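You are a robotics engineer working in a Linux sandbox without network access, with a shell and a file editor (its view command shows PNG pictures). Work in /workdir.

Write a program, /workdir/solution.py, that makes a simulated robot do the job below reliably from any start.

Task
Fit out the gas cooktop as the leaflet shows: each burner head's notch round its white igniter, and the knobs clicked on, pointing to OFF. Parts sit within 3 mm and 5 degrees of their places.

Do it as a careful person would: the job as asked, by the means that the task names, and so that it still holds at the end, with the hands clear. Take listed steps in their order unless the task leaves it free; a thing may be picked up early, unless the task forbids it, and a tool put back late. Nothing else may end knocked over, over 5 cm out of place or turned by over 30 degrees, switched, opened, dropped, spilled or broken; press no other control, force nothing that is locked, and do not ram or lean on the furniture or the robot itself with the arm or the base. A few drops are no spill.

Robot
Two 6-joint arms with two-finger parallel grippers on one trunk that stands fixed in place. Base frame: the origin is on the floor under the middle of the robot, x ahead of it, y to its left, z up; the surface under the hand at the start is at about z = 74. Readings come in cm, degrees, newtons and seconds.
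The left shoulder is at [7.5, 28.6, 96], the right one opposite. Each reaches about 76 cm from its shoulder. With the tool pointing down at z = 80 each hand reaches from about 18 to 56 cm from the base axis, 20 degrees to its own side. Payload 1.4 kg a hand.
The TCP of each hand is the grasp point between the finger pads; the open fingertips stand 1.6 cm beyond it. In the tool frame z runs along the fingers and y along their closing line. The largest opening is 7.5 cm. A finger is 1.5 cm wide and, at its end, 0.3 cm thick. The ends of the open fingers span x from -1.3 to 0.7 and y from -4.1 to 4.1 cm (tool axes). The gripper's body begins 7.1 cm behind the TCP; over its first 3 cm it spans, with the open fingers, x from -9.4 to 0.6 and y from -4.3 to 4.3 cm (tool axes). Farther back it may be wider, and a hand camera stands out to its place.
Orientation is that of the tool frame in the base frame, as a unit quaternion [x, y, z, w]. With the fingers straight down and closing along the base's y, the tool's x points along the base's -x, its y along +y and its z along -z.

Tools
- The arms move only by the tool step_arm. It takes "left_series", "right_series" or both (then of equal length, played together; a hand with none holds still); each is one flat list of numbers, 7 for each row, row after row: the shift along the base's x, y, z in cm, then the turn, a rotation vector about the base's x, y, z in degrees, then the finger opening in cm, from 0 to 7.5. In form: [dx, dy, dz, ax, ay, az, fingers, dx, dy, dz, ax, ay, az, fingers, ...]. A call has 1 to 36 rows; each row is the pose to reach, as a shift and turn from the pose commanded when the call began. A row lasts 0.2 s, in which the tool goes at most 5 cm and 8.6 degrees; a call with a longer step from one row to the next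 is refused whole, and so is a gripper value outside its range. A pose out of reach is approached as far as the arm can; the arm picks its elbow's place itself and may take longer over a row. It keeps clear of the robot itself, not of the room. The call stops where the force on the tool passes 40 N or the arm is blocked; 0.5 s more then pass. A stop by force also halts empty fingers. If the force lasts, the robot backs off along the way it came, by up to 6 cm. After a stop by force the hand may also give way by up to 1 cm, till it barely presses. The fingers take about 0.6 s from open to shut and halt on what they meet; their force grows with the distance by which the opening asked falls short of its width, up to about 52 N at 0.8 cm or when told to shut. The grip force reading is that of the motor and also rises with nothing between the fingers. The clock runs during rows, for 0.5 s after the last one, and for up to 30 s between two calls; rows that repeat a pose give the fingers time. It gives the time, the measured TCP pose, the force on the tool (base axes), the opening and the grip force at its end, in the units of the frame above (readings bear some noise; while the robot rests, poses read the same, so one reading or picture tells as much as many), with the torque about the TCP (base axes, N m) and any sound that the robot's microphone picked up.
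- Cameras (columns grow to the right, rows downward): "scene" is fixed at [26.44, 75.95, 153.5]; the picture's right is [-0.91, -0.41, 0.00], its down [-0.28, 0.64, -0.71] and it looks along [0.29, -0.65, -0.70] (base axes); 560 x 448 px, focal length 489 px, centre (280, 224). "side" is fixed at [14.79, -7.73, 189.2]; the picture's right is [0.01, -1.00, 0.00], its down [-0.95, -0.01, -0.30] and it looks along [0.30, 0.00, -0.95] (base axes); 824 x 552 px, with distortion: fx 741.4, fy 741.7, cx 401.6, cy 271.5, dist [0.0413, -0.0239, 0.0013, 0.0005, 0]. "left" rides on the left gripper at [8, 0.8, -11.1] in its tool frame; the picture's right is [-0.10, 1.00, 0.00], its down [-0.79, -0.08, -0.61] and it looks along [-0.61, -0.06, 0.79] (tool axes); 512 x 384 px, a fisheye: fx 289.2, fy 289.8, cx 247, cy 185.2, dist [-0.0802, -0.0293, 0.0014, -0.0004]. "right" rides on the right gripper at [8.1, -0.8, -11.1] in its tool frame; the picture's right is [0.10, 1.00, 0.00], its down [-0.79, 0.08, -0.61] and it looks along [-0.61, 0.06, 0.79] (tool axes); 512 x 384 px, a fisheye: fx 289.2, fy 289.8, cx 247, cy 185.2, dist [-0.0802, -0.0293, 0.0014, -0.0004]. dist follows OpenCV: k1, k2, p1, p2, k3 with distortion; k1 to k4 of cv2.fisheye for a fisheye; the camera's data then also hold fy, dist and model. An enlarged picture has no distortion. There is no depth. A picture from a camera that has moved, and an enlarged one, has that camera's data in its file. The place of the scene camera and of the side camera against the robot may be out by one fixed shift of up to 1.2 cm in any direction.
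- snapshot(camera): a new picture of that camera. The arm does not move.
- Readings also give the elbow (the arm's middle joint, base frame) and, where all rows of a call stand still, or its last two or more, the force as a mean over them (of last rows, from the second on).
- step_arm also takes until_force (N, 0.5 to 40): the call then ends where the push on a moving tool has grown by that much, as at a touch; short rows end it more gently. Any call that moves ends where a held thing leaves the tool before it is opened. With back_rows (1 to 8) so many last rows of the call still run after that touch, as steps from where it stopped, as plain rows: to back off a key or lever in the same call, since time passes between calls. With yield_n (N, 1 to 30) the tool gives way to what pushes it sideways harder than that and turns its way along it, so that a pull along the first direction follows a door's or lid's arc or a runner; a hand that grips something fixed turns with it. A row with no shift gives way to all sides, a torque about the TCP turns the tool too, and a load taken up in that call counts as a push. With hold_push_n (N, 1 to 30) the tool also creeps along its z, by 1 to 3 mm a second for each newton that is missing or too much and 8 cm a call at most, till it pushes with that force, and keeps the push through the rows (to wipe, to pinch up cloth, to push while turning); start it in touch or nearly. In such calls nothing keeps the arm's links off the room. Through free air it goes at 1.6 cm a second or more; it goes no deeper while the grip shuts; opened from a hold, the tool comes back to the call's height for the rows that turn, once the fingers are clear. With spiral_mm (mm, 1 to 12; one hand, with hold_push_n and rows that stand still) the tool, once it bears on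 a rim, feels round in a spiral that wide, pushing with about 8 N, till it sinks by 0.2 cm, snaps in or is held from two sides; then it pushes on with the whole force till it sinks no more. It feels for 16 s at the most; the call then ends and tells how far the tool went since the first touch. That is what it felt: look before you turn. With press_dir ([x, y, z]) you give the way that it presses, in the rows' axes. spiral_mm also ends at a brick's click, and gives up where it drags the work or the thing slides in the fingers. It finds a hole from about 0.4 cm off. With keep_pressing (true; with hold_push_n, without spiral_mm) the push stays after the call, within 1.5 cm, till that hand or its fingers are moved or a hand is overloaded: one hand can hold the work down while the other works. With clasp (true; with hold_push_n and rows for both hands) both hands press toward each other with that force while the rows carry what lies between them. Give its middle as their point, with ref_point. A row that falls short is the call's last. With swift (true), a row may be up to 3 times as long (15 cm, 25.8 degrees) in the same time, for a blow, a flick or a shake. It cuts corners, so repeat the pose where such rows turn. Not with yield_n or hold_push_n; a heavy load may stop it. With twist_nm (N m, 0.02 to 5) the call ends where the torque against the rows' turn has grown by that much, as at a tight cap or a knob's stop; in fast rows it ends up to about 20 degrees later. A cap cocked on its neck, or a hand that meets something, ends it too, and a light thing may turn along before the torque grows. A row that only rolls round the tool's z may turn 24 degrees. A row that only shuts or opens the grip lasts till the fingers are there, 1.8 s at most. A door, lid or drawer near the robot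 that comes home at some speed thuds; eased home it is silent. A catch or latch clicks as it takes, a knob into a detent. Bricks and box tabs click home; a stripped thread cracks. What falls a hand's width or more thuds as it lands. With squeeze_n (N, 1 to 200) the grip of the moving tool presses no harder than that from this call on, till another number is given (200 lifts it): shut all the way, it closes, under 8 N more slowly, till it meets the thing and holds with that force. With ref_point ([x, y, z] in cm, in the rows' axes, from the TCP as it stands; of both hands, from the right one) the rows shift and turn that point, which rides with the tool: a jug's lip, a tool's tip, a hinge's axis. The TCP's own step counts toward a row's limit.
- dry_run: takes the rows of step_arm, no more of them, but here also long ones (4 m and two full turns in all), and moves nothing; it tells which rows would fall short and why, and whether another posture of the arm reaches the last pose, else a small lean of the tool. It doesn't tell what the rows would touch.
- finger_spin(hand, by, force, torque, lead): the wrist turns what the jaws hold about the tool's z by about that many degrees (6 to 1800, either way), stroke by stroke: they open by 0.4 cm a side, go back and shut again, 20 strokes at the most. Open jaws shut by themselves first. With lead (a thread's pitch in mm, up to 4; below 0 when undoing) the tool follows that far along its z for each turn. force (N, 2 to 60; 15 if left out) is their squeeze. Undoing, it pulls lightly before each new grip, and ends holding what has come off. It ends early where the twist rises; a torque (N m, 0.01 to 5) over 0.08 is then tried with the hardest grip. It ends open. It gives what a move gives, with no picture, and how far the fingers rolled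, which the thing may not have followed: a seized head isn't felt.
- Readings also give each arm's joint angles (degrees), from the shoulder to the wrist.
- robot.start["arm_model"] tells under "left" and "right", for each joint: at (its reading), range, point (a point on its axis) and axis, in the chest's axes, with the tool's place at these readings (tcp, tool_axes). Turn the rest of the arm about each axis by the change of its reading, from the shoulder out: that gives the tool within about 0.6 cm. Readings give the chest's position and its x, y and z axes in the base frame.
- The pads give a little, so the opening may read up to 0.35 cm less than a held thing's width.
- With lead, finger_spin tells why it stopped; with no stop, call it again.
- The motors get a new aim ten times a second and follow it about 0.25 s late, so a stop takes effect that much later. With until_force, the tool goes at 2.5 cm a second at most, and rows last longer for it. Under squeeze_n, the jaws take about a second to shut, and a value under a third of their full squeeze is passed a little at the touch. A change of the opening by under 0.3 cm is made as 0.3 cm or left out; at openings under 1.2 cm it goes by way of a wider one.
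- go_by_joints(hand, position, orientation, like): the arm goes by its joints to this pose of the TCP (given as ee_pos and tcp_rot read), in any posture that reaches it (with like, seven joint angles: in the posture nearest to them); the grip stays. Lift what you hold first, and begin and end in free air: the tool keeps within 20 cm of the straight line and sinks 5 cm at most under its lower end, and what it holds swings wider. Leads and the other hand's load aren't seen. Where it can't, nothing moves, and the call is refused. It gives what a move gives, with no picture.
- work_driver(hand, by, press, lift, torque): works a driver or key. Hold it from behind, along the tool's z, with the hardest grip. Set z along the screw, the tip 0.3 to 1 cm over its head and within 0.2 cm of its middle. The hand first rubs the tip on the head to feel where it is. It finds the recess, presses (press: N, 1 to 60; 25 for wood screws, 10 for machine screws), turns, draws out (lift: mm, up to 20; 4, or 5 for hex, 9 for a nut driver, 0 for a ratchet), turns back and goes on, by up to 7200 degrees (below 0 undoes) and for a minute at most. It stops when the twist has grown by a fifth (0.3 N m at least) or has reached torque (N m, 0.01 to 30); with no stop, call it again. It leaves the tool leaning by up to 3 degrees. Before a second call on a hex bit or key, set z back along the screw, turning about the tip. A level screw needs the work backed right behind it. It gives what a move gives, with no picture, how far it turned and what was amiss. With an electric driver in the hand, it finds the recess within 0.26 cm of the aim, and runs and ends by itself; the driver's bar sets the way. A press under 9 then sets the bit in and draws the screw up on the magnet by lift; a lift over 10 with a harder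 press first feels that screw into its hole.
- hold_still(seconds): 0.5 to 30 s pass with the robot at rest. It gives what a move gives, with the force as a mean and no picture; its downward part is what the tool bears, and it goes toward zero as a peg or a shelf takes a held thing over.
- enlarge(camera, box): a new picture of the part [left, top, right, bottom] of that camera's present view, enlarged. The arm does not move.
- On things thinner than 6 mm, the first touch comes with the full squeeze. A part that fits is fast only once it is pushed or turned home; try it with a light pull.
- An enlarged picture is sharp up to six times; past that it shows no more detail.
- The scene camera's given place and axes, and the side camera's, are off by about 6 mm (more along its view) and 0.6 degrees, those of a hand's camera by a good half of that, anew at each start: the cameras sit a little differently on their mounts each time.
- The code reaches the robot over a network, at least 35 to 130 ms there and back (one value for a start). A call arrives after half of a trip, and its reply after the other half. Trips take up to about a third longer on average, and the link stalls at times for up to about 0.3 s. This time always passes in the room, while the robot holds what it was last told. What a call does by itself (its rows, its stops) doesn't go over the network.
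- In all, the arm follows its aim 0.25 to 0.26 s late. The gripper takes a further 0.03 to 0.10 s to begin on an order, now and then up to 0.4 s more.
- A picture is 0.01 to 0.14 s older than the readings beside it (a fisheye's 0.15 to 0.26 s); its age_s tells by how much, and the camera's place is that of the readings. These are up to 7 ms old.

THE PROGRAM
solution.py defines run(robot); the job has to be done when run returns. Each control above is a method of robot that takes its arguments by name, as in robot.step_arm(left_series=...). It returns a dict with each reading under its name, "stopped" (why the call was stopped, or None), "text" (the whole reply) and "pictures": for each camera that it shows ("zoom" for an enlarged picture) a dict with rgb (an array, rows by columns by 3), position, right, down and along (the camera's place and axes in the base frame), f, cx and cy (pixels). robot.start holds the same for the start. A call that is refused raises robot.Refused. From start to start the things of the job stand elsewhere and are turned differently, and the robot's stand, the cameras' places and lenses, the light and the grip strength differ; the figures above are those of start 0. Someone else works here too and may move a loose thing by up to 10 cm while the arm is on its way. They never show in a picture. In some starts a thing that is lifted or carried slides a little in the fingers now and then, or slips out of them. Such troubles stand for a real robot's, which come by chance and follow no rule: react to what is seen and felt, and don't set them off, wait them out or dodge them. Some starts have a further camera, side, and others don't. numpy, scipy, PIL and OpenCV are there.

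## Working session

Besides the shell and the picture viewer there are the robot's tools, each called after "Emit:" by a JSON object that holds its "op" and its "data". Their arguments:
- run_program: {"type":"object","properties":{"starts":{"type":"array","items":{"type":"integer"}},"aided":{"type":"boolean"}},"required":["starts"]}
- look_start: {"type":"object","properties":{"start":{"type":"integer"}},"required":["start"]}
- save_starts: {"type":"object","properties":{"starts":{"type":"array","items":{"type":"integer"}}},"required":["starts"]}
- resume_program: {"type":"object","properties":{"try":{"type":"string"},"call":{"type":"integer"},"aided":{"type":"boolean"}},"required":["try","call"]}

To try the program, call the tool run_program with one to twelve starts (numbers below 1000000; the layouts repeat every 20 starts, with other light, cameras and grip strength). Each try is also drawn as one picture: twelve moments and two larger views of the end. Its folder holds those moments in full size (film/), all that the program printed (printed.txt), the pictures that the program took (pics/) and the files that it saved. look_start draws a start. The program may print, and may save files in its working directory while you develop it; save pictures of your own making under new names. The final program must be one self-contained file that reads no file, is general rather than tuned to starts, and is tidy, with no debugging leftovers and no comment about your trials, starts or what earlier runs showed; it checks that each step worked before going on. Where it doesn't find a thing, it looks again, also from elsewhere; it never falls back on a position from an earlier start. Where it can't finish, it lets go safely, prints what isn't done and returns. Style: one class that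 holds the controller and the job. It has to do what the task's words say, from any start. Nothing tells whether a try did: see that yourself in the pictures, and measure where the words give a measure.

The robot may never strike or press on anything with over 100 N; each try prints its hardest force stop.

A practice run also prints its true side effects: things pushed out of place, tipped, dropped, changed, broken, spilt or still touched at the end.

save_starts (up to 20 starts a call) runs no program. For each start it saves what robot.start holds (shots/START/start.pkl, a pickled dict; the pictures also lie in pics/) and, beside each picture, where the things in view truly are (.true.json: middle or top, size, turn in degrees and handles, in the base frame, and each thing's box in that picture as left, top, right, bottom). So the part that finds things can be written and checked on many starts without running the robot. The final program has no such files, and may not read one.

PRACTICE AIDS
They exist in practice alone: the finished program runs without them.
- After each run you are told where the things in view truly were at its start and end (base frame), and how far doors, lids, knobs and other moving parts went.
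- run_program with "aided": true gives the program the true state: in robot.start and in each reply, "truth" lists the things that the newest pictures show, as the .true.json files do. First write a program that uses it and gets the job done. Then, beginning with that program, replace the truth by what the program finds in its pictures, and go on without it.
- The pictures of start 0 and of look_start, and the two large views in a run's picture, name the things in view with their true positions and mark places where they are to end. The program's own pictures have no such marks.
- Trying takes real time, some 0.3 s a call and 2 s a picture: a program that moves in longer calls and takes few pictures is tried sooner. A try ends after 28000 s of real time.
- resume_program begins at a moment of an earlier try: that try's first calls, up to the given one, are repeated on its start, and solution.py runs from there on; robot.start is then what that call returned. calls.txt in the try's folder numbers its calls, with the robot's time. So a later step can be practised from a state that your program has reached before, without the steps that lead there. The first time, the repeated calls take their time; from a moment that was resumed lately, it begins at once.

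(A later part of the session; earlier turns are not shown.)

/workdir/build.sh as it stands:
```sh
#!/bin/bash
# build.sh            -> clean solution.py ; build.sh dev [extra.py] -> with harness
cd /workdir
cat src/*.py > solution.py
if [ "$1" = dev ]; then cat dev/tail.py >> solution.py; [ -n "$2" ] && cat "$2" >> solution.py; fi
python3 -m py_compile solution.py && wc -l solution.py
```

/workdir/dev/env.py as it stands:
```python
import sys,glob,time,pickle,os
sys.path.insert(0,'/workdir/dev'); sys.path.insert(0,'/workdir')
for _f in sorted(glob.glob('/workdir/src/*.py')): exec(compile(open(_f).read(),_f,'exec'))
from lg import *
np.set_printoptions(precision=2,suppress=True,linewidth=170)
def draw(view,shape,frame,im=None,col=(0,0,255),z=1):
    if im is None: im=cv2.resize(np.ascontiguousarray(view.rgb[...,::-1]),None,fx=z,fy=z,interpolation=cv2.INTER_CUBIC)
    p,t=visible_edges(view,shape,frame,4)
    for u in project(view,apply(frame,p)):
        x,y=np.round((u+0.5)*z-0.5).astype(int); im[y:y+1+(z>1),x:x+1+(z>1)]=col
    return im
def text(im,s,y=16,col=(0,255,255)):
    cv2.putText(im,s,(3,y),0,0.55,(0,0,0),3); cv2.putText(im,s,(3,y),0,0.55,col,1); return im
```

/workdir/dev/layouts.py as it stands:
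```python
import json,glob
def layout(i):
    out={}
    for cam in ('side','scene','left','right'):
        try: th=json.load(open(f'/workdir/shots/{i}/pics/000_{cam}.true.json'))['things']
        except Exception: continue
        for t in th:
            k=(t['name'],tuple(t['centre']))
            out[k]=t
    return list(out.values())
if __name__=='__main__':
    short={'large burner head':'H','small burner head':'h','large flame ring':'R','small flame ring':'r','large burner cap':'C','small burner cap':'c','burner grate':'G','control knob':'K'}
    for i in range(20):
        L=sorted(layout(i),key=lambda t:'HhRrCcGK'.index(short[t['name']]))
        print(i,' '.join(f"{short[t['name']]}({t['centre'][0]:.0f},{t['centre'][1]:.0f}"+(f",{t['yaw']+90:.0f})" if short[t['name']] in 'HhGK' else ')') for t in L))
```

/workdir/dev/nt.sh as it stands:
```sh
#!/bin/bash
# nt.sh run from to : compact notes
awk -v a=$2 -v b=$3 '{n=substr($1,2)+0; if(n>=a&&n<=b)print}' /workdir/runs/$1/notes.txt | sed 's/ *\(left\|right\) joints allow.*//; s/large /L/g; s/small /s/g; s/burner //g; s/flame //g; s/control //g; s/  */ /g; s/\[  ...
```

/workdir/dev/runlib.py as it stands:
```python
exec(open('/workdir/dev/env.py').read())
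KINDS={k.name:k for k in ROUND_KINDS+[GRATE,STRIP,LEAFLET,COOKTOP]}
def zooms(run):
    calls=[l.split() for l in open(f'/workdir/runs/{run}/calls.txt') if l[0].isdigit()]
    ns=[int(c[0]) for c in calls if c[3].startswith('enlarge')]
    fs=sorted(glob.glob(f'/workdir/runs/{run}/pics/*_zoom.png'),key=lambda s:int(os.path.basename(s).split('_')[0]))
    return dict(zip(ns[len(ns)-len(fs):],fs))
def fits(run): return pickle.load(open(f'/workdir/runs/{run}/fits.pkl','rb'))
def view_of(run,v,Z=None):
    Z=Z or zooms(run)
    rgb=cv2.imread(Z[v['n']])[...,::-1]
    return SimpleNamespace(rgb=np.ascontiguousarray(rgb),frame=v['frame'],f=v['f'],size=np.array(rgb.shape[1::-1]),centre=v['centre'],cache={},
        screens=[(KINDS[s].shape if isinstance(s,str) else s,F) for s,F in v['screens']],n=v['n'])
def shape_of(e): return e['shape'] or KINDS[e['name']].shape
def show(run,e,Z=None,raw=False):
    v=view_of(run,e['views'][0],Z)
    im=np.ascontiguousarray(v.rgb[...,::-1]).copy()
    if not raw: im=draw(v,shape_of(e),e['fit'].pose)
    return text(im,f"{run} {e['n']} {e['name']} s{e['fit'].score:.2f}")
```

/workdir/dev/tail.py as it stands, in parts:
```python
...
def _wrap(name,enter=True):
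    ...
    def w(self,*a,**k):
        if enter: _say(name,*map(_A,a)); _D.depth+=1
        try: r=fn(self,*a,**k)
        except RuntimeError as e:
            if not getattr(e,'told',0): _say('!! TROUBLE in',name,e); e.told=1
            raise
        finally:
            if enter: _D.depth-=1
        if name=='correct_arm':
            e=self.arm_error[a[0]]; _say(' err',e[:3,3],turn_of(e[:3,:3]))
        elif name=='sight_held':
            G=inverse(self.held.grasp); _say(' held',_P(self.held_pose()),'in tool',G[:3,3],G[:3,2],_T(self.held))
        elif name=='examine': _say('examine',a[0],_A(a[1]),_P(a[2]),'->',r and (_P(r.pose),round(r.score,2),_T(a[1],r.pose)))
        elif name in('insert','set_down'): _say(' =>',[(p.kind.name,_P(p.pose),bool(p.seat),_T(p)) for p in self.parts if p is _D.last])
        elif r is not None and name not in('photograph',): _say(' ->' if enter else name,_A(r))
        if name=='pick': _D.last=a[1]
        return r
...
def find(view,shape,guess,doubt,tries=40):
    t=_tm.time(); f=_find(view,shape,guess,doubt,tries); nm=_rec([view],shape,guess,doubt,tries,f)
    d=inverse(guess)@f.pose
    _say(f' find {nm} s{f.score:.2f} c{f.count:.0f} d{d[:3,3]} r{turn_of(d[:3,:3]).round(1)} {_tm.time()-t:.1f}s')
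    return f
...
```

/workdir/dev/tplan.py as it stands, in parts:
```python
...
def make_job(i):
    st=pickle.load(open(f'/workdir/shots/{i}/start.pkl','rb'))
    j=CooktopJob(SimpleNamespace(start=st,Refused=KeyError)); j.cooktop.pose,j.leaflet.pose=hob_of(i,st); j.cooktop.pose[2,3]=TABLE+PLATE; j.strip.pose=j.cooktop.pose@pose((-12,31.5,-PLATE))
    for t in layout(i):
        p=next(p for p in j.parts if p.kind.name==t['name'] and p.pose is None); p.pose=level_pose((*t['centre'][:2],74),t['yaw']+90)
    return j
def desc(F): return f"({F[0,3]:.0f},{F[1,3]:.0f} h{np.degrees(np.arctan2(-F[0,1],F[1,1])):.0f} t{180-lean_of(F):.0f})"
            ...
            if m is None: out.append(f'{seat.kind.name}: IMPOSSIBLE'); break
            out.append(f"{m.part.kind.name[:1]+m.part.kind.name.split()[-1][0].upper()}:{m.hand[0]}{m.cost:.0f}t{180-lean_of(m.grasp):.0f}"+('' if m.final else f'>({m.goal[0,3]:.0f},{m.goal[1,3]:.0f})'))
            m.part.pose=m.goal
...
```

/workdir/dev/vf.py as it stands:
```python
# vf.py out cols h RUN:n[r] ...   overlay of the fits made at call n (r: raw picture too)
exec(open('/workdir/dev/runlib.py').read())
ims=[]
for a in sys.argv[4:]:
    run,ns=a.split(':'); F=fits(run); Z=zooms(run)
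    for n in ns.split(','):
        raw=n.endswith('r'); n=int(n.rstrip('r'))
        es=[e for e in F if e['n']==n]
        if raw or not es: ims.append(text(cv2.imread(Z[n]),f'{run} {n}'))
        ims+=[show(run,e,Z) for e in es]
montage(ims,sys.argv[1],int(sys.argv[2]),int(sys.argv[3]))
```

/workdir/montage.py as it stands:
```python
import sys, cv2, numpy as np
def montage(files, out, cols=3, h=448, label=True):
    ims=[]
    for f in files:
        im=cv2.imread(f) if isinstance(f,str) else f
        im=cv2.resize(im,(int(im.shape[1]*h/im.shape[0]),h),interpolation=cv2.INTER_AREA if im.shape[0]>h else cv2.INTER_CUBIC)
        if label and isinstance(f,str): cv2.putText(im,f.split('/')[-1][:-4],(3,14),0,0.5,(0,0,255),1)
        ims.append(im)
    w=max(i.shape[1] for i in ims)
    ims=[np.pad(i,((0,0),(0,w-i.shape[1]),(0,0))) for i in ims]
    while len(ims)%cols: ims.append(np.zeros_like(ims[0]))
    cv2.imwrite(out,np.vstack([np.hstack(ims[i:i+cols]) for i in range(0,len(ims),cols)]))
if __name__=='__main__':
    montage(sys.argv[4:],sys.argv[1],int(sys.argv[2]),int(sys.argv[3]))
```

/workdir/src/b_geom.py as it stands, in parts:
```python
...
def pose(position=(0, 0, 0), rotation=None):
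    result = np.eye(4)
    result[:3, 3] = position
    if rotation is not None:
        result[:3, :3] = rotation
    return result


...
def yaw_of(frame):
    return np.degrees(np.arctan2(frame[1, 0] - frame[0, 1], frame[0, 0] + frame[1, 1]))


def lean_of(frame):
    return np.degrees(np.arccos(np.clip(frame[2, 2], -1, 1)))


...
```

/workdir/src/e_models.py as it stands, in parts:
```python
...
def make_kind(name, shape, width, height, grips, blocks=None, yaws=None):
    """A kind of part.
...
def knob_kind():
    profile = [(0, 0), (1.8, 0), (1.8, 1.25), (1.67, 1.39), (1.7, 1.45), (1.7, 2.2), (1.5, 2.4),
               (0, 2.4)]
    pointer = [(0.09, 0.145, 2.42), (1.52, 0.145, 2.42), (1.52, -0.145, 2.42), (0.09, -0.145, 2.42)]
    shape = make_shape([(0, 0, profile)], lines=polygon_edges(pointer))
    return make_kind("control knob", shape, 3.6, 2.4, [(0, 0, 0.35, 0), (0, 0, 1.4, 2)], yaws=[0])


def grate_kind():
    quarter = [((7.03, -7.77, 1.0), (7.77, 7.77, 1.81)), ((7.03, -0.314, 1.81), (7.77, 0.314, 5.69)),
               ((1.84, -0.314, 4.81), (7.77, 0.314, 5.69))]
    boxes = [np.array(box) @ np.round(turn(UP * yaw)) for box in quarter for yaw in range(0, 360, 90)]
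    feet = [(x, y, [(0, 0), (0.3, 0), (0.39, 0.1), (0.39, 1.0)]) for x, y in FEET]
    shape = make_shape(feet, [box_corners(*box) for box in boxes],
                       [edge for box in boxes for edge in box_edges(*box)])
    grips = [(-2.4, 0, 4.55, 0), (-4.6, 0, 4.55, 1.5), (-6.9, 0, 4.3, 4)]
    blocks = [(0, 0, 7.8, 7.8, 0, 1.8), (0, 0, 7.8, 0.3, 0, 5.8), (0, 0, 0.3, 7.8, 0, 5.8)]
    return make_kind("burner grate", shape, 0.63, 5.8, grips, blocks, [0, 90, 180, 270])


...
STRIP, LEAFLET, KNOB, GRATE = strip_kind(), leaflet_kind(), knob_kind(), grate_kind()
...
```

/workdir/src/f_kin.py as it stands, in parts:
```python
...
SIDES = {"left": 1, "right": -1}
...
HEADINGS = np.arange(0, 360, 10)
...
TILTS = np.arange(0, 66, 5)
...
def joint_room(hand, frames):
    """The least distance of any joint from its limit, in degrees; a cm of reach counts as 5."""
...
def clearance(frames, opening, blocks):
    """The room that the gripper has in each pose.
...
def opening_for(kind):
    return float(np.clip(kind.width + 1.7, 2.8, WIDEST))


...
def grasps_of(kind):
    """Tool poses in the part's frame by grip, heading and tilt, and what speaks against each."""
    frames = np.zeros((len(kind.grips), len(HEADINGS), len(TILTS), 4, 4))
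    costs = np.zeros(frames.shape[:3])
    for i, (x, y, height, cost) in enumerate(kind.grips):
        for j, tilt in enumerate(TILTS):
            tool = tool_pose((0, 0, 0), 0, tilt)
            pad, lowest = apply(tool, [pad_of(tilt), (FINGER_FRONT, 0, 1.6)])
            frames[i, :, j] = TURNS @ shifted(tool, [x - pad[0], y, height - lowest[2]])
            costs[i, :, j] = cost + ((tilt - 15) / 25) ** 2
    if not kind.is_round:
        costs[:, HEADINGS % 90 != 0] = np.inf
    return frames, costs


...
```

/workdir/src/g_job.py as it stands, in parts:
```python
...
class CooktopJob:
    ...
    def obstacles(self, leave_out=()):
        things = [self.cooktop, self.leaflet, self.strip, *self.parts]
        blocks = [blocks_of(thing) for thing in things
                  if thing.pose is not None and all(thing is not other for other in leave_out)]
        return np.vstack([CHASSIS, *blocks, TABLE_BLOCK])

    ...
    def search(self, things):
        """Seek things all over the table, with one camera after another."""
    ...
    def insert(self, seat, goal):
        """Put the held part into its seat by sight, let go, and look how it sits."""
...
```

```bash
cd /workdir; cat > dev/t6.py <<'EOF'
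__name__='x'
exec(open('/workdir/dev/tplan.py').read())
j=make_job(9); print(j.cooktop.pose[:3,3], j.leaflet.pose[:3,3], yaw_of(j.leaflet.pose))
print([t for t in layout(9) if 'knob' in t['name']])
k=max([p for p in j.parts if p.kind is KNOB],key=lambda p:p.pose[0,3])
tools=k.pose@grasps_of(KNOB)[0]; B=j.obstacles([k])
for h in SIDES:
    r=joint_room(h,tools); c=clearance(tools,opening_for(KNOB),B); m=np.where(r>0,c,-1); i=np.unravel_index(np.argmax(m),m.shape); print(h,i,r[i],c[i],desc(tools[i]))
for i in (14,15,9,11,8):
    j=make_job(i); g=min([p for p in j.parts if p.kind is GRATE],key=lambda p:p.pose[1,3])
    tools=g.pose@grasps_of(GRATE)[0]; r=joint_room('right',tools); r[:,HEADINGS%90!=0]=-99
    for gi in range(3):
        a=np.unravel_index(np.argmax(r[gi]),r[gi].shape); print(i,gi,round(r[gi][a],1),desc(tools[gi][a]),r[gi][a[0]][-4:],clearance(tools[gi][a],2.8,j.obstacles([g])))
EOF
python3 dev/t6.py; python3 -c "
import cv2
a=cv2.imread('/workdir/shots/9/pics/000_side.png'); b=cv2.imread('/workdir/shots/9/pics/000_scene.png')
import sys; sys.path.insert(0,'/workdir')
from montage import montage
montage([a[60:330,250:620],b[100:370,100:470]],'/workdir/tmp/a.png',2,480)"
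```

```text
[58.23 -7.53 77.6 ] [73.84 -7.5  74.  ] -0.16374367670638945
[{'name': 'control knob', 'centre': [68.2, -9.7, 75.2], 'size': [3.6, 3.6, 2.4], 'yaw': -169.0, 'tilt': 0, 'foot_top_z': [74.0, 76.4]}, {'name': 'control knob', 'centre': [32.9, 9.1, 75.2], 'size': [3.6, 3.6, 2.4], 'yaw': -93.0, 'tilt': 0, 'foot_top_z': [74.0, 76.4], 'box': [484, 184, 496, 202]}]
left (np.int64(0), np.int64(4), np.int64(13)) 2.586083757011899 -0.5 (67,-9 h-39 t65)
right (np.int64(1), np.int64(8), np.int64(8)) 1.7768313728280205 0.0 (67,-10 h1 t40)
14 0 0.5 (74,-40 h-48 t65) [-19.22 -12.02  -5.39   0.51] -0.5
14 1 7.5 (73,-39 h-48 t65) [-11.95  -4.86   1.68   7.52] -0.5
14 2 14.5 (71,-37 h-48 t65) [-4.53  2.4   8.8  14.53] -0.5
15 0 4.4 (73,-43 h-53 t65) [-14.7   -7.76  -1.33   4.45] -0.011191422424300157
15 1 10.9 (71,-41 h-53 t65) [-7.99 -1.18  5.15 10.86] -0.5
15 2 17.2 (70,-39 h-53 t65) [-1.19  5.43 11.6  17.18] -0.5
9 0 -2.5 (72,-51 h25 t65) [-21.49 -14.6   -8.21  -2.45] 1.1940843441696245
9 1 3.9 (70,-52 h25 t65) [-14.88  -8.13  -1.84   3.85] 1.1940843441696245
9 2 10.1 (68,-53 h25 t65) [-8.18 -1.62  4.51 10.08] 0.9440843441696245
11 0 1.9 (73,-34 h-50 t65) [-16.16  -9.69  -3.61   1.95] -0.5
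11 1 7.3 (72,-32 h-50 t65) [-10.38  -4.08   1.86   7.33] -0.5
11 2 12.5 (70,-30 h-50 t65) [-4.59  1.47  7.2  12.52] -0.5
8 0 9.4 (73,-49 h10 t65) [-12.33  -4.24   3.06   9.43] 0.5023456412354432
8 1 18.6 (71,-50 h10 t65) [-3.02  5.03 12.3  18.63] -0.20591565583038118
8 2 28.0 (69,-50 h10 t65) [ 6.66 14.63 21.82 28.05] -0.4559156558303812
```

View /workdir/tmp/a.png

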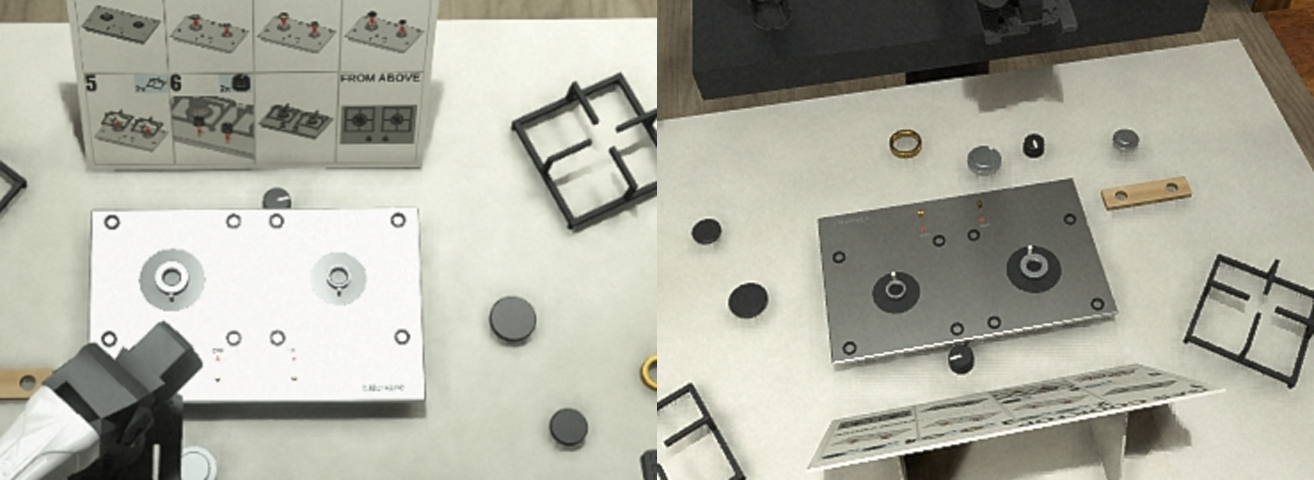

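```bash
cd /workdir; python3 - <<'EOF'
def rep(p,a,b):
    s=open(p).read(); assert a in s,a; open(p,'w').write(s.replace(a,b))
C,E,K,J=('/workdir/src/'+n for n in('c_shape.py','e_models.py','f_kin.py','g_job.py'))
rep(E,"(-6.9, 0, 4.3, 4)]","(-6.9, 0, 4.3, 4),\n             (-4.2, 7.4, 0.65, 9), (-4.2, -7.4, 0.65, 9)]")
rep(E,"""    return make_kind("control knob", shape, 3.6, 2.4, [(0, 0, 0.35, 0), (0, 0, 1.4, 2)], yaws=[0])""","""    grips = [(0, 0, 0.35, 0), (0, 0, 1.3, 2), (0, 0, 1.7, 6)]
    return make_kind("control knob", shape, 3.6, 2.4, grips, yaws=[0])""")
rep(K,"        costs[:, HEADINGS % 90 != 0] = np.inf","        costs[:, HEADINGS % 90 != 0] = costs[:, :, TILTS < 20] = np.inf")
rep('/workdir/dev/tplan.py',"t{180-lean_of(m.grasp):.0f}","t{180-lean_of(m.grasp):.0f}z{m.grasp[2,3]:.0f}")
EOF
./build.sh dev; export OMP_NUM_THREADS=1; python3 dev/tplan.py 9 11 0 > tmp/o1 2>&1 & python3 dev/tplan.py 14 15 8 > tmp/o2 2>&1; wait; cat tmp/o1 tmp/o2
```

```text
1852 solution.py
9 [58. -8.] 4s lH:l1t40z2 sH:r2t45z2 lR:l2t40z2 sR:r1t30z2 lC:r2t45z2 sC:r1t30z2 bG:l4t55z6 bG:r14t65z6 cK:r1t20z2 control knob: IMPOSSIBLE
11 [58. -1.] 5s lH:l1t35z2 sH:l10t20z2>(36,6) sH:r1t35z2 lR:l2t40z2 sR:r1t35z2 lC:r4t50z2 sC:r1t35z2 bG:l10t50z6 bG:r13t50z2 cK:l1t25z2 cK:l1t30z2
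0 [63. -2.] 8s lH:l10t15z2>(40,24) lH:l2t45z2 sH:l9t20z2>(40,0) sH:r1t40z2 lR:r12t20z2>(40,-6) lR:l2t45z2 sR:r2t40z2 lC:r11t15z2>(40,-18) lC:l2t45z2 sC:r2t45z2 bG:l6t60z6 bG:r8t65z6 cK:l2t30z2 cK:l2t35z2
14 [58. -7.] 9s lH:l2t40z2 sH:r1t30z2 lR:r2t45z2 sR:r1t30z2 lC:r2t45z2 sC:r1t30z2 bG:l3t50z6 bG:r14t50z2 cK:l4t0z2 cK:l11t40z2>(36,0) cK:r1t20z2
15 [63. -8.] 5s lH:l3t45z2 sH:r1t40z2 lR:r5t50z2 sR:r2t40z2 lC:l3t45z2 sC:r1t40z2 bG:l5t55z6 bG:r13t50z2 cK:l2t35z2 cK:l3t45z2
8 [58. -6.] 13s lH:l2t40z2 sH:l9t15z2>(36,6) sH:r1t30z2 lR:r3t45z2 sR:r1t30z2 lC:r2t45z2 sC:r1t30z2 bG:l4t55z6 bG:r8t65z6 cK:l10t30z2>(36,6) cK:l1t30z2 cK:r1t20z2
```

Emit:
{"op": "run_program", "data": {"starts": [9,14,15,0,17,2], "aided": true}}

```text
start 9: the program ran to its end; ended at 517 s after 393 calls; force stops 0; side effects: none; picture: runs/013_start9/film.png
truly, at the start (base frame, cm): large burner head middle [34.7, 0.4, 75.2], turned -126.0 degrees; large flame ring middle [27.9, -11.6, 74.7], turned -60.0 degrees; large burner cap middle [53.1, -38.2, 74.7], turned -111.0 degrees; burner grate middle [70.0, 32.3, 76.9], turned -38.0 degrees; small burner head middle [35.1, 24.2, 75.2], turned -15.0 degrees; small flame ring middle [46.3, -55.4, 74.7], turned -143.0 degrees; small burner cap middle [39.6, -44.1, 74.7], turned -162.0 degrees; burner grate middle [75.0, -49.7, 76.9], turned -155.0 degrees; control knob middle [68.2, -9.7, 75.2], turned -169.0 degrees; control knob middle [32.9, 9.1, 75.2], turned -93.0 degrees
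truly, at the end (base frame, cm): large burner head middle [57.6, 3.0, 78.9], turned -90.0 degrees; large flame ring middle [57.6, 3.0, 80.3], turned -1.0 degrees; large burner cap middle [57.6, 2.9, 81.1], turned -62.0 degrees; burner grate middle [57.5, 3.0, 80.5], turned 0.0 degrees; small burner head middle [57.5, -16.9, 78.9], turned -90.0 degrees; small flame ring middle [57.6, -16.9, 80.3], turned -93.0 degrees; small burner cap middle [57.7, -16.9, 81.1], turned -63.0 degrees; burner grate middle [57.4, -17.0, 80.5], turned 180.0 degrees; control knob middle [68.2, -9.7, 75.2], turned -169.0 degrees; control knob middle [45.2, -2.5, 78.9], turned -91.0 degrees
Trying again: the small burner head is not where it was
Trying again: the small burner head is not where it was
Trying again: the small burner head is not where it was
Not done: the small burner's stem has no control knob.

start 14: the program ran to its end; ended at 532 s after 387 calls; force stops 0; side effects: none; picture: runs/013_start14/film.png
truly, at the start (base frame, cm): large burner head middle [45.8, 32.5, 75.3], turned -31.0 degrees; large flame ring middle [45.3, -41.6, 74.7], turned -109.0 degrees; large burner cap middle [50.1, -32.3, 74.7], turned 55.0 degrees; burner grate middle [66.7, 32.0, 76.9], turned 46.0 degrees; small burner head middle [36.5, 10.1, 75.2], turned -131.0 degrees; small flame ring middle [54.6, -45.3, 74.7], turned 86.0 degrees; small burner cap middle [42.8, -51.2, 74.7], turned 35.0 degrees; burner grate middle [76.9, -43.1, 76.9], turned -48.0 degrees; control knob middle [55.5, 16.1, 75.2], turned 108.0 degrees; control knob middle [35.1, 19.0, 75.2], turned 124.0 degrees
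truly, at the end (base frame, cm): large burner head middle [57.5, 3.0, 78.9], turned -89.0 degrees; large flame ring middle [57.6, 3.1, 80.3], turned -108.0 degrees; large burner cap middle [57.5, 3.1, 81.1], turned 34.0 degrees; burner grate middle [57.6, 2.9, 80.5], turned 0.0 degrees; small burner head middle [57.5, -17.0, 78.9], turned -90.0 degrees; small flame ring middle [57.5, -17.0, 80.3], turned 116.0 degrees; small burner cap middle [57.5, -16.9, 81.1], turned 125.0 degrees; burner grate middle [57.6, -17.0, 80.5], turned 0.0 degrees; control knob middle [45.2, -11.5, 78.9], turned -90.0 degrees; control knob middle [45.2, -2.5, 78.9], turned -90.0 degrees

start 15: the program ran to its end; ended at 533 s after 370 calls; force stops 0; side effects: none; picture: runs/013_start15/film.png
truly, at the start (base frame, cm): large burner head middle [38.7, -6.9, 75.2], turned -162.0 degrees; large flame ring middle [33.4, -33.3, 74.7], turned 47.0 degrees; large burner cap middle [35.9, -16.3, 74.7], turned 115.0 degrees; burner grate middle [77.3, 26.4, 76.9], turned 95.0 degrees; small burner head middle [35.5, 6.1, 75.2], turned -135.0 degrees; small flame ring middle [40.0, -47.6, 74.7], turned 61.0 degrees; small burner cap middle [58.3, -37.6, 74.7], turned 80.0 degrees; burner grate middle [74.8, -45.6, 76.9], turned -53.0 degrees; control knob middle [58.8, 22.5, 75.2], turned -104.0 degrees; control knob middle [46.2, 19.2, 75.2], turned -5.0 degrees
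truly, at the end (base frame, cm): large burner head middle [62.6, 3.0, 78.9], turned -90.0 degrees; large flame ring middle [62.6, 2.9, 80.3], turned 17.0 degrees; large burner cap middle [62.7, 2.9, 81.1], turned 145.0 degrees; burner grate middle [62.4, 2.9, 80.5], turned 90.0 degrees; small burner head middle [62.6, -17.0, 78.9], turned -90.0 degrees; small flame ring middle [62.6, -17.1, 80.3], turned 51.0 degrees; small burner cap middle [62.6, -17.0, 81.1], turned 110.0 degrees; burner grate middle [62.6, -17.0, 80.5], turned 0.0 degrees; control knob middle [50.2, -11.5, 78.9], turned -88.0 degrees; control knob middle [50.2, -2.5, 78.9], turned -88.0 degrees

start 0: the program ran to its end; ended at 908 s after 649 calls; force stops 0; side effects: none; picture: runs/013_start0/film.png
truly, at the start (base frame, cm): large burner head middle [45.7, 24.8, 75.2], turned 43.0 degrees; large flame ring middle [52.1, -43.1, 74.7], turned -129.0 degrees; large burner cap middle [41.5, -35.1, 74.7], turned 114.0 degrees; burner grate middle [78.0, 32.6, 76.9], turned 19.0 degrees; small burner head middle [41.3, 0.5, 75.2], turned 128.0 degrees; small flame ring middle [40.3, -15.1, 74.7], turned 81.0 degrees; small burner cap middle [52.4, -28.5, 74.7], turned 87.0 degrees; burner grate middle [76.7, -40.6, 76.9], turned 22.0 degrees; control knob middle [59.7, 31.7, 75.2], turned -60.0 degrees; control knob middle [43.2, 41.5, 75.2], turned -172.0 degrees
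truly, at the end (base frame, cm): large burner head middle [62.6, 8.0, 78.9], turned -90.0 degrees; large flame ring middle [62.5, 8.0, 80.3], turned -65.0 degrees; large burner cap middle [62.5, 8.0, 81.1], turned 155.0 degrees; burner grate middle [62.5, 7.9, 80.5], turned 0.0 degrees; small burner head middle [62.6, -12.0, 78.9], turned -90.0 degrees; small flame ring middle [62.6, -12.1, 80.3], turned 20.0 degrees; small burner cap middle [62.7, -12.0, 81.1], turned 76.0 degrees; burner grate middle [62.6, -12.1, 80.5], turned 0.0 degrees; control knob middle [50.2, -6.5, 78.9], turned -88.0 degrees; control knob middle [50.2, 2.5, 78.9], turned -90.0 degrees
Trying again: the fingers do not get round the large burner head
Trying again: the large burner head is not in the fingers
Putting down failed: the large burner head is not in the fingers
Trying again: the large burner head cannot be lined up

start 17: the program ran to its end; ended at 596 s after 441 calls; force stops 0; side effects: none; picture: runs/013_start17/film.png
truly, at the start (base frame, cm): large burner head middle [49.9, 37.0, 75.3], turned -100.0 degrees; large flame ring middle [36.9, 3.1, 74.7], turned -169.0 degrees; large burner cap middle [65.7, -36.9, 74.7], turned -3.0 degrees; burner grate middle [65.5, 41.0, 76.9], turned 16.0 degrees; small burner head middle [46.7, 52.4, 75.2], turned -26.0 degrees; small flame ring middle [53.1, -35.2, 74.7], turned 5.0 degrees; small burner cap middle [32.4, -22.2, 74.7], turned 115.0 degrees; burner grate middle [61.6, -21.9, 76.9], turned -102.0 degrees; control knob middle [31.4, 10.3, 75.2], turned -132.0 degrees; control knob middle [30.9, 32.0, 75.2], turned -171.0 degrees
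truly, at the end (base frame, cm): large burner head middle [57.6, 18.0, 78.9], turned -90.0 degrees; large flame ring middle [57.7, 18.0, 80.3], turned 173.0 degrees; large burner cap middle [57.7, 17.9, 81.1], turned -21.0 degrees; burner grate middle [57.5, 18.0, 80.5], turned 0.0 degrees; small burner head middle [57.5, -2.0, 78.9], turned -90.0 degrees; small flame ring middle [57.6, -1.9, 80.3], turned 3.0 degrees; small burner cap middle [57.6, -1.9, 81.1], turned -165.0 degrees; burner grate middle [57.6, -1.9, 80.5], turned -90.0 degrees; control knob middle [45.2, 3.5, 78.9], turned -89.0 degrees; control knob middle [45.2, 12.5, 78.9], turned -90.0 degrees
Trying again: the right arm was stopped: stopped in row 4 (right hand): the held thing left the tool; the commanded pose is now the measured one
Putting down failed: the small flame ring is not in the fingers

start 2: the program ran to its end; ended at 542 s after 428 calls; force stops 0; side effects: none; picture: runs/013_start2/film.png
truly, at the start (base frame, cm): large burner head middle [35.1, 22.7, 75.2], turned 69.0 degrees; large flame ring middle [34.1, 5.8, 74.7], turned -45.0 degrees; large burner cap middle [30.6, -35.0, 74.7], turned 9.0 degrees; burner grate middle [65.0, 34.7, 76.9], turned 96.0 degrees; small burner head middle [32.0, 41.1, 75.2], turned 80.0 degrees; small flame ring middle [63.1, -28.6, 74.7], turned 81.0 degrees; small burner cap middle [30.4, -15.7, 74.7], turned -138.0 degrees; burner grate middle [77.9, -31.8, 76.9], turned -6.0 degrees; control knob middle [68.9, 18.8, 75.2], turned -155.0 degrees; control knob middle [34.8, 30.7, 75.2], turned -88.0 degrees
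truly, at the end (base frame, cm): large burner head middle [57.5, 12.9, 78.9], turned -90.0 degrees; large flame ring middle [57.6, 12.9, 80.3], turned 32.0 degrees; large burner cap middle [57.6, 13.0, 81.1], turned 0.0 degrees; burner grate middle [57.6, 13.1, 80.5], turned 90.0 degrees; small burner head middle [57.5, -7.1, 78.9], turned -90.0 degrees; small flame ring middle [57.6, -7.1, 80.3], turned 100.0 degrees; small burner cap middle [57.7, -7.1, 81.1], turned -98.0 degrees; burner grate middle [57.5, -7.0, 80.5], turned -1.0 degrees; control knob middle [68.9, 18.8, 75.2], turned -155.0 degrees; control knob middle [45.2, 7.5, 78.9], turned -89.0 degrees
Trying again: the left arm was stopped: stopped in row 4 (left hand): the held thing left the tool; the commanded pose is now the measured one
Putting down failed: the large flame ring is not in the fingers
Trying again: the small burner cap is not where it was
Trying again: the small burner cap is not where it was
Trying again: the control knob is not where it was
Trying again: the control knob is not where it was
Trying again: the control knob is not where it was
Not done: the small burner's stem has no control knob.
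```

```bash
cd /workdir; cat > dev/sm.py <<'EOF'
# sm.py RUNPREFIX : summary of runs
import sys,glob,re
for d in sorted(sum((glob.glob(f'/workdir/runs/{a}*') for a in sys.argv[1:]),[])):
    try: L=open(d+'/notes.txt').read().split('\n')
    except Exception: continue
    S=lambda s:s.replace('large ','L').replace('small ','s').replace('burner ','').replace('flame ','').replace('control ','')
    end=[l for l in L if ' END ' in l]; F=[]; low=[]; tr=[]; mv=[]
    for l in L:
        n=l[1:l.find(']')]
        m=re.search(r' F\[([^\]]*)\]',l)
        if m: F.append((round(sum(float(x)**2 for x in m.group(1).split())**.5),n))
        m=re.search(r'find (.*) s([\d.]+) c(\d+)',l)
        if m and int(n)>45 and float(m.group(2))<0.5: low.append(f'{n}:{S(m.group(1))}{m.group(2)[1:]}')
        if 'TROUBLE' in l: tr.append(n+':'+S(l.split('TROUBLE in ')[1])[:70].replace('the ',''))
        if 'Traceback' in l: tr.append(n+':CRASH')
        m=re.search(r'\]\s+(pick \w+ .*?) T\(',l)
        if m: mv.append(n+':'+S(m.group(1))[5]+S(m.group(1)).split()[-1][:2])
    print(d.split('/')[-1],end[0] if end else 'no end','maxF',sorted(F)[-3:])
    print('  picks',' '.join(mv))
    if low: print('  low',len(low),' '.join(low[:14]))
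    for t in tr: print('  !',t)
EOF
python3 dev/sm.py 013
```

```text
013_start0 [649] END 1353s real, cpu 180s maxF [(28, '602'), (30, '108'), (30, '438')]
  picks 45:lLh 55:lLh 85:lLh 115:lLh 178:lLh 214:lLh 241:rsh 286:rsh 316:rLr 352:lLr 384:rsr 416:rLc 445:lLc 478:rsc 508:lgr 539:rgr 572:lkn 609:lkn
  low 37 80:Lhead.43 82:Lhead.44 83:Lhead.41 84:Lhead.38 85:Lhead.32 174:knob.14 175:knob.13 176:knob.14 178:Lhead.21 178:shead.28 178:Lring.17 178:sring.28 178:Lcap.21 178:scap.32
  ! 52:pick fingers do not get round Lhead
  ! 68:sight_held Lhead is not in fingers
  ! 153:line_up Lhead cannot be lined up
013_start14 [387] END 851s real, cpu 121s maxF [(20, '336'), (22, '379'), (23, '306')]
  picks 48:lLh 74:rsh 104:rLr 131:rsr 159:rLc 185:rsc 211:lgr 241:rgr 274:lkn 313:lkn 352:rkn
  low 14 46:Lhead.24 46:shead.32 46:Lring.21 46:sring.33 46:Lcap.19 46:scap.39 47:Lhead.24 47:shead.36 47:Lring.25 47:sring.36 47:Lcap.29 47:scap.42 341:knob.31 381:knob.47
013_start15 [370] END 850s real, cpu 119s maxF [(23, '359'), (29, '360'), (33, '361')]
  picks 46:lLh 76:rsh 113:rLr 141:rsr 168:lLc 199:rsc 229:lgr 261:rgr 293:lkn 328:lkn
  low 4 257:cooktop.49 312:cooktop.49 323:cooktop.43 344:cooktop.48
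013_start17 [441] END 951s real, cpu 129s maxF [(19, '431'), (23, '397'), (24, '432')]
  picks 46:lLh 81:lsh 119:lLr 152:rsr 180:rsr 204:rLc 233:lLc 271:rsc 300:lgr 336:rgr 367:lkn 404:lkn
  low 22 76:knob.26 77:knob.17 78:knob.22 80:knob.18 81:knob.37 116:knob.14 118:knob.00 119:knob.19 148:knob.16 149:knob.21 150:knob.17 152:knob.28 266:knob.17 267:knob.15
  ! 167:travel right arm was stopped: stopped in row 4 (right hand): h
013_start2 [428] END 889s real, cpu 131s maxF [(12, '67'), (14, '417'), (18, '418')]
  picks 46:lLh 95:lsh 125:lLr 151:lLr 177:rsr 211:rLc 238:rsc 250:rsc 263:lsc 294:lkn 311:lkn 321:lkn 332:lgr 361:rgr 391:lkn
  low 48 149:Lring.38 151:Lring.44 248:scap.27 249:scap.32 250:Lhead.21 250:shead.26 250:Lring.22 250:sring.24 250:Lcap.30 250:knob.31 259:scap.19 260:scap.28 261:scap.26 263:Lhead.32
  ! 137:travel left arm was stopped: stopped in row 4 (left hand): hel
  ! 243:pick scap is not where it was
  ! 254:pick scap is not where it was
  ! 302:pick knob is not where it was
  ! 313:pick knob is not where it was
  ! 323:pick knob is not where it was
013_start9 [393] END 832s real, cpu 118s maxF [(12, '137'), (14, '383'), (21, '138')]
  picks 51:lLh 83:lsh 96:lsh 105:lsh 115:lsh 145:rsh 176:lLr 208:rsr 235:rLc 265:rsc 293:lgr 326:rgr 357:rkn
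  low 42 46:knob.30 47:knob.00 48:knob.30 49:knob.18 50:Lhead.20 50:shead.29 50:Lring.20 50:sring.25 50:Lcap.24 50:scap.32 80:shead.18 81:shead.17 83:Lhead.35 83:Lring.27
  ! 88:pick shead is not where it was
  ! 98:pick shead is not where it was
  ! 107:pick shead is not where it was
```

```bash
cd /workdir; dev/nt.sh 013_start0 45 70 170 | grep -v '^\[[0-9]*\] err'; python3 dev/vf.py tmp/a.png 4 380 013_start0:52,67,80,85,84 013_start9:88,98,107
```

```text
[45] next_move move 9.8 left T(46.12,25.16,76.41 h2.9 t15.0) -> T(43.84,24.19,76.41 h-50.0 t15.0) final=False
[45] pick left Lhead T(0.16,0.19,2.41 h-130.0 t15.0)
[46] ~l n2 d[0. 0. 0.] r0.0 got[-0.01 -0.01 0. ] F[0.1 0.2 -0.2] w7.49/0.1 
[46] travel left T(46.12,25.16,76.41 h2.9 t15.0)
[47] ~l n22 d[31.64 -33.19 -16.14] r69.0 got[31.22 -33.69 -16.13] F[0.1 -0.6 0.3] w7.49/0.1 
[48] find Lhead s0.79 c367 d[0.69 -0.05 -0.06] r[1. -1. -1.3] 0.5s
[48] yaw 0 ev6.9
[49] ~l n7 d[0.15 1.04 -1.86] r1.4 got[0.33 1.14 -1.66] F[0.3 -0.1 0.4] w7.49/0.0 
[50] find Lhead s0.74 c555 d[0.1 0.03 -0.01] r[0.2 -0. 0.3] 0.4s
[50] yaw 0 ev2.9
[51] ~l n2 d[-0.25 -0.04 -2.71] r0.6 got[-0.36 0.03 -2.8 ] F[0.3 1. 0.2] w7.49/0.0 {'until_force': 15} 
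[52] find Lhead s0.67 c495 d[0.01 0.06 0. ] r[0. 0.1 -0.1] 0.4s
[52] yaw -60 ev5.0
[52] !! TROUBLE in pick the fingers do not get round the Lhead
[52] recover
[53] ~l n3 d[0. 0. 4.88] r0.0 got[0.34 0. 4.54] F[0. 0.8 -0.5] w7.49/0.0 
[53] check_table
[55] next_move move 5.8 left T(45.66,24.73,76.27 h32.0 t45.0) -> T(62.44,8.76,79.94 h-40.5 t45.0) final=True
[55] pick left Lhead T(-0.64,0.54,2.27 h-40.0 t45.0)
[55] travel left T(45.66,24.73,76.27 h32.0 t45.0)
[56] ~l n9 d[-0.74 -0.54 -0.14] r42.4 got[-0.94 -0.45 0.11] F[0.1 0.5 0.6] w7.49/0.0 
[57] find Lhead s0.65 c272 d[-0.06 0.02 0.15] r[0.6 -0.1 0. ] 0.4s
[57] yaw 60 ev6.0
[58] ~l n16 d[0.98 -0.57 -2.04] r60.8 got[0.59 -0.85 -0.58] F[-0.8 0.8 0.6] w7.49/0.0 left hand out of reach, approached as far as the arm can: row 12 (row 12: joint 6 at
[59] find Lhead s0.80 c506 d[0.32 0.29 0.04] r[1.6 0.1 -0.3] 0.3s
[60] ~l n7 d[0.07 0.44 -1.39] r3.7 got[0.15 0.7 -1.4 ] F[-1.8 0.2 0.7] w7.49/0.0 
[61] find Lhead s0.75 c507 d[-0.04 0.11 -0.01] r[0.1 0.1 -0.3] 0.5s
[62] ~l n7 d[-0.13 -0.36 0. ] r0.6 got[-0.02 0.03 0. ] F[1. -0.1 0.3] w7.49/0.1 left hand out of reach, approached as far as the arm can: row 1 (row 1: joint 6 at its end
[63] find Lhead s0.75 c493 d[0. 0.01 0.01] r[-0. -0. 0.] 0.4s
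[64] ~l n2 d[-0.12 -0.4 -2.49] r0.7 got[0.04 -0.08 -2.57] F[1.7 -1.2 1.4] w7.49/0.1 {'until_force': 15} 
[65] find Lhead s0.72 c583 d[-0.06 0.05 0.05] r[-0. 0. -0.1] 0.6s
[66] ~l n2 d[-0.16 -0.4 0.13] r0.0 got[-0.01 0.02 0. ] F[1.3 -1.2 -0.2] w7.49/0.1 left hand out of reach, approached as far as the arm can: row 1 (row 1: joint 6 at its e
[67] ~l n2 d[-0.15 -0.42 0.13] r0.0 got[0.02 -0.29 0.02] F[0.5 -1.2 -0.4] w7.49/0.0 
[68] ~l n2 d[0. 0. 0.] r0.0 got[0.43 0.03 -0.02] F[1.3 4.2 -4.5] w6.37/52.3 
[68] !! TROUBLE in sight_held the Lhead is not in the fingers
[68] recover
[68] give_up_held
[68] sink left 20
[69] ~l n2 d[0. 0. -0.5] r0.0 got[-0.01 0.06 -0.1 ] F[-0.7 2. 1.5] w6.34/52.2 
[70] ~l n2 d[0. 0. -0.5] r0.0 got[-0.05 0.18 -0.11] F[0.6 -0.2 4.7] w6.34/52.0 Traceback (most recent call last):
  File "/workdir/dev/vf.py", line 9, in <module>
    if raw or not es: ims.append(text(cv2.imread(Z[n]),f'{run} {n}'))
                                                 ~^^^
KeyError: 67
```

View /workdir/tmp/a.png

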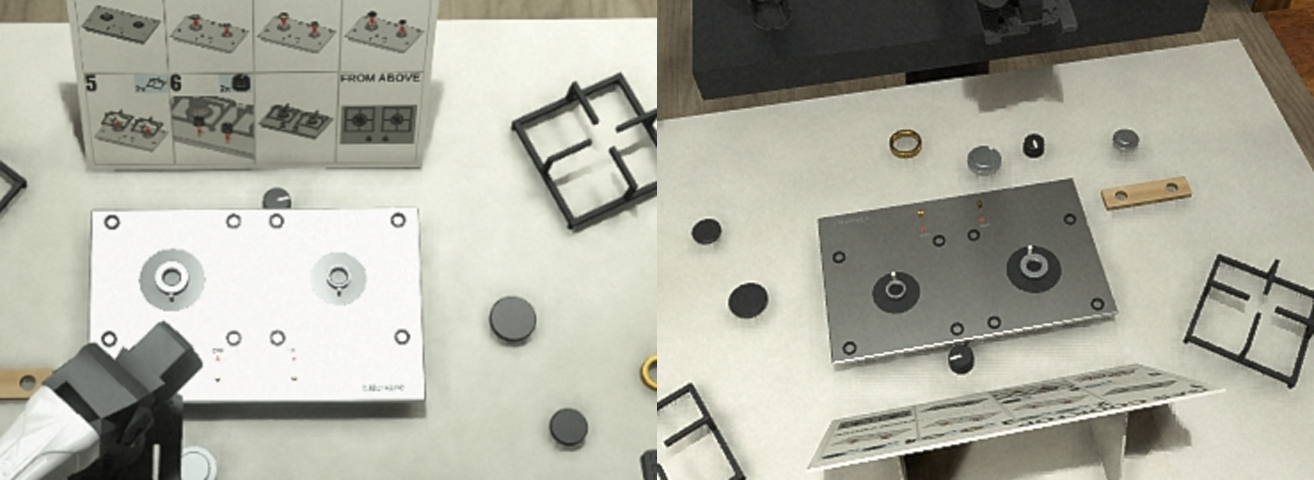

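```bash
cd /workdir; python3 dev/vf.py tmp/a.png 4 380 013_start0:50,52r,65,85 013_start9:88r,98; dev/nt.sh 013_start9 83 89 200 | grep -v '^\[[0-9]*\] err'
```

```text
[83] find shead s0.74 c167 d[0.07 -0.1 -0.01] r[-0. -0.2 -0. ] 0.1s
[83] yaw 72 ev17.0
[83] find Lhead s0.35 c103 d[0.38 -0.48 -0.03] r[0.7 0.5 -0. ] 0.2s
[83] yaw 18 ev0.2
[83] find Lring s0.27 c88 d[0.09 -0.4 -0.02] r[-0.1 -0.2 0. ] 0.3s
[83] find sring s0.45 c108 d[-0.19 0.11 0.02] r[-0.4 -0.8 -0. ] 0.2s
[83] find Lcap s0.37 c64 d[0.44 -0.07 -0.03] r[-0.2 -0.1 -0. ] 0.2s
[83] find scap s0.48 c65 d[-0.12 0.1 0. ] r[-0.2 -0.2 -0. ] 0.2s
[83] find knob s0.42 c77 d[0.09 0.39 0.01] r[0. 0.3 -0. ] 0.3s
[83] yaw -32 ev-1.4
[83] examine scene shead (38.73,32.78,74.00 y0.0 l0.0) -> ('(38.80,32.68,74.00 y71.7 l0.0)', np.float64(0.77), 'truth[-0.7 0.32 -0.05] y72 l0')
[83] -> [0]
[83] next_move move 9.4 left T(38.67,32.89,76.41 h-58.3 t15.0) -> T(35.91,0.23,76.41 h-70.0 t15.0) final=False
[83] pick left shead T(0.16,0.19,2.41 h-130.0 t15.0)
[84] ~l n2 d[0. 0. 0.] r0.0 got[0.07 0.04 0.12] F[-0.3 -0.9 0.5] w6.14/0.0 
[84] travel left T(38.67,32.89,76.41 h-58.3 t15.0)
[85] ~l n2 d[0. 0. 1.31] r0.0 got[0.06 0.08 1.16] F[-0.2 -0.4 -1.2] w6.14/0.0 
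[86] ~l n16 d[-19.5 29.28 -0.14] r35.1 got[-19.58 29.12 0.1 ] F[1.5 0.4 0.1] w6.14/0.0 
[87] ~l n3 d[0.08 0.16 -3.92] r0.4 got[0.05 0.28 -3.83] F[0.8 -0.6 0.2] w6.14/0.1 
[88] find shead s0.78 c344 d[2.12 0.33 -0.77] r[0.2 -3.8 -0.5] 0.4s
[88] !! TROUBLE in pick the shead is not where it was
[88] recover
[88] check_table
```

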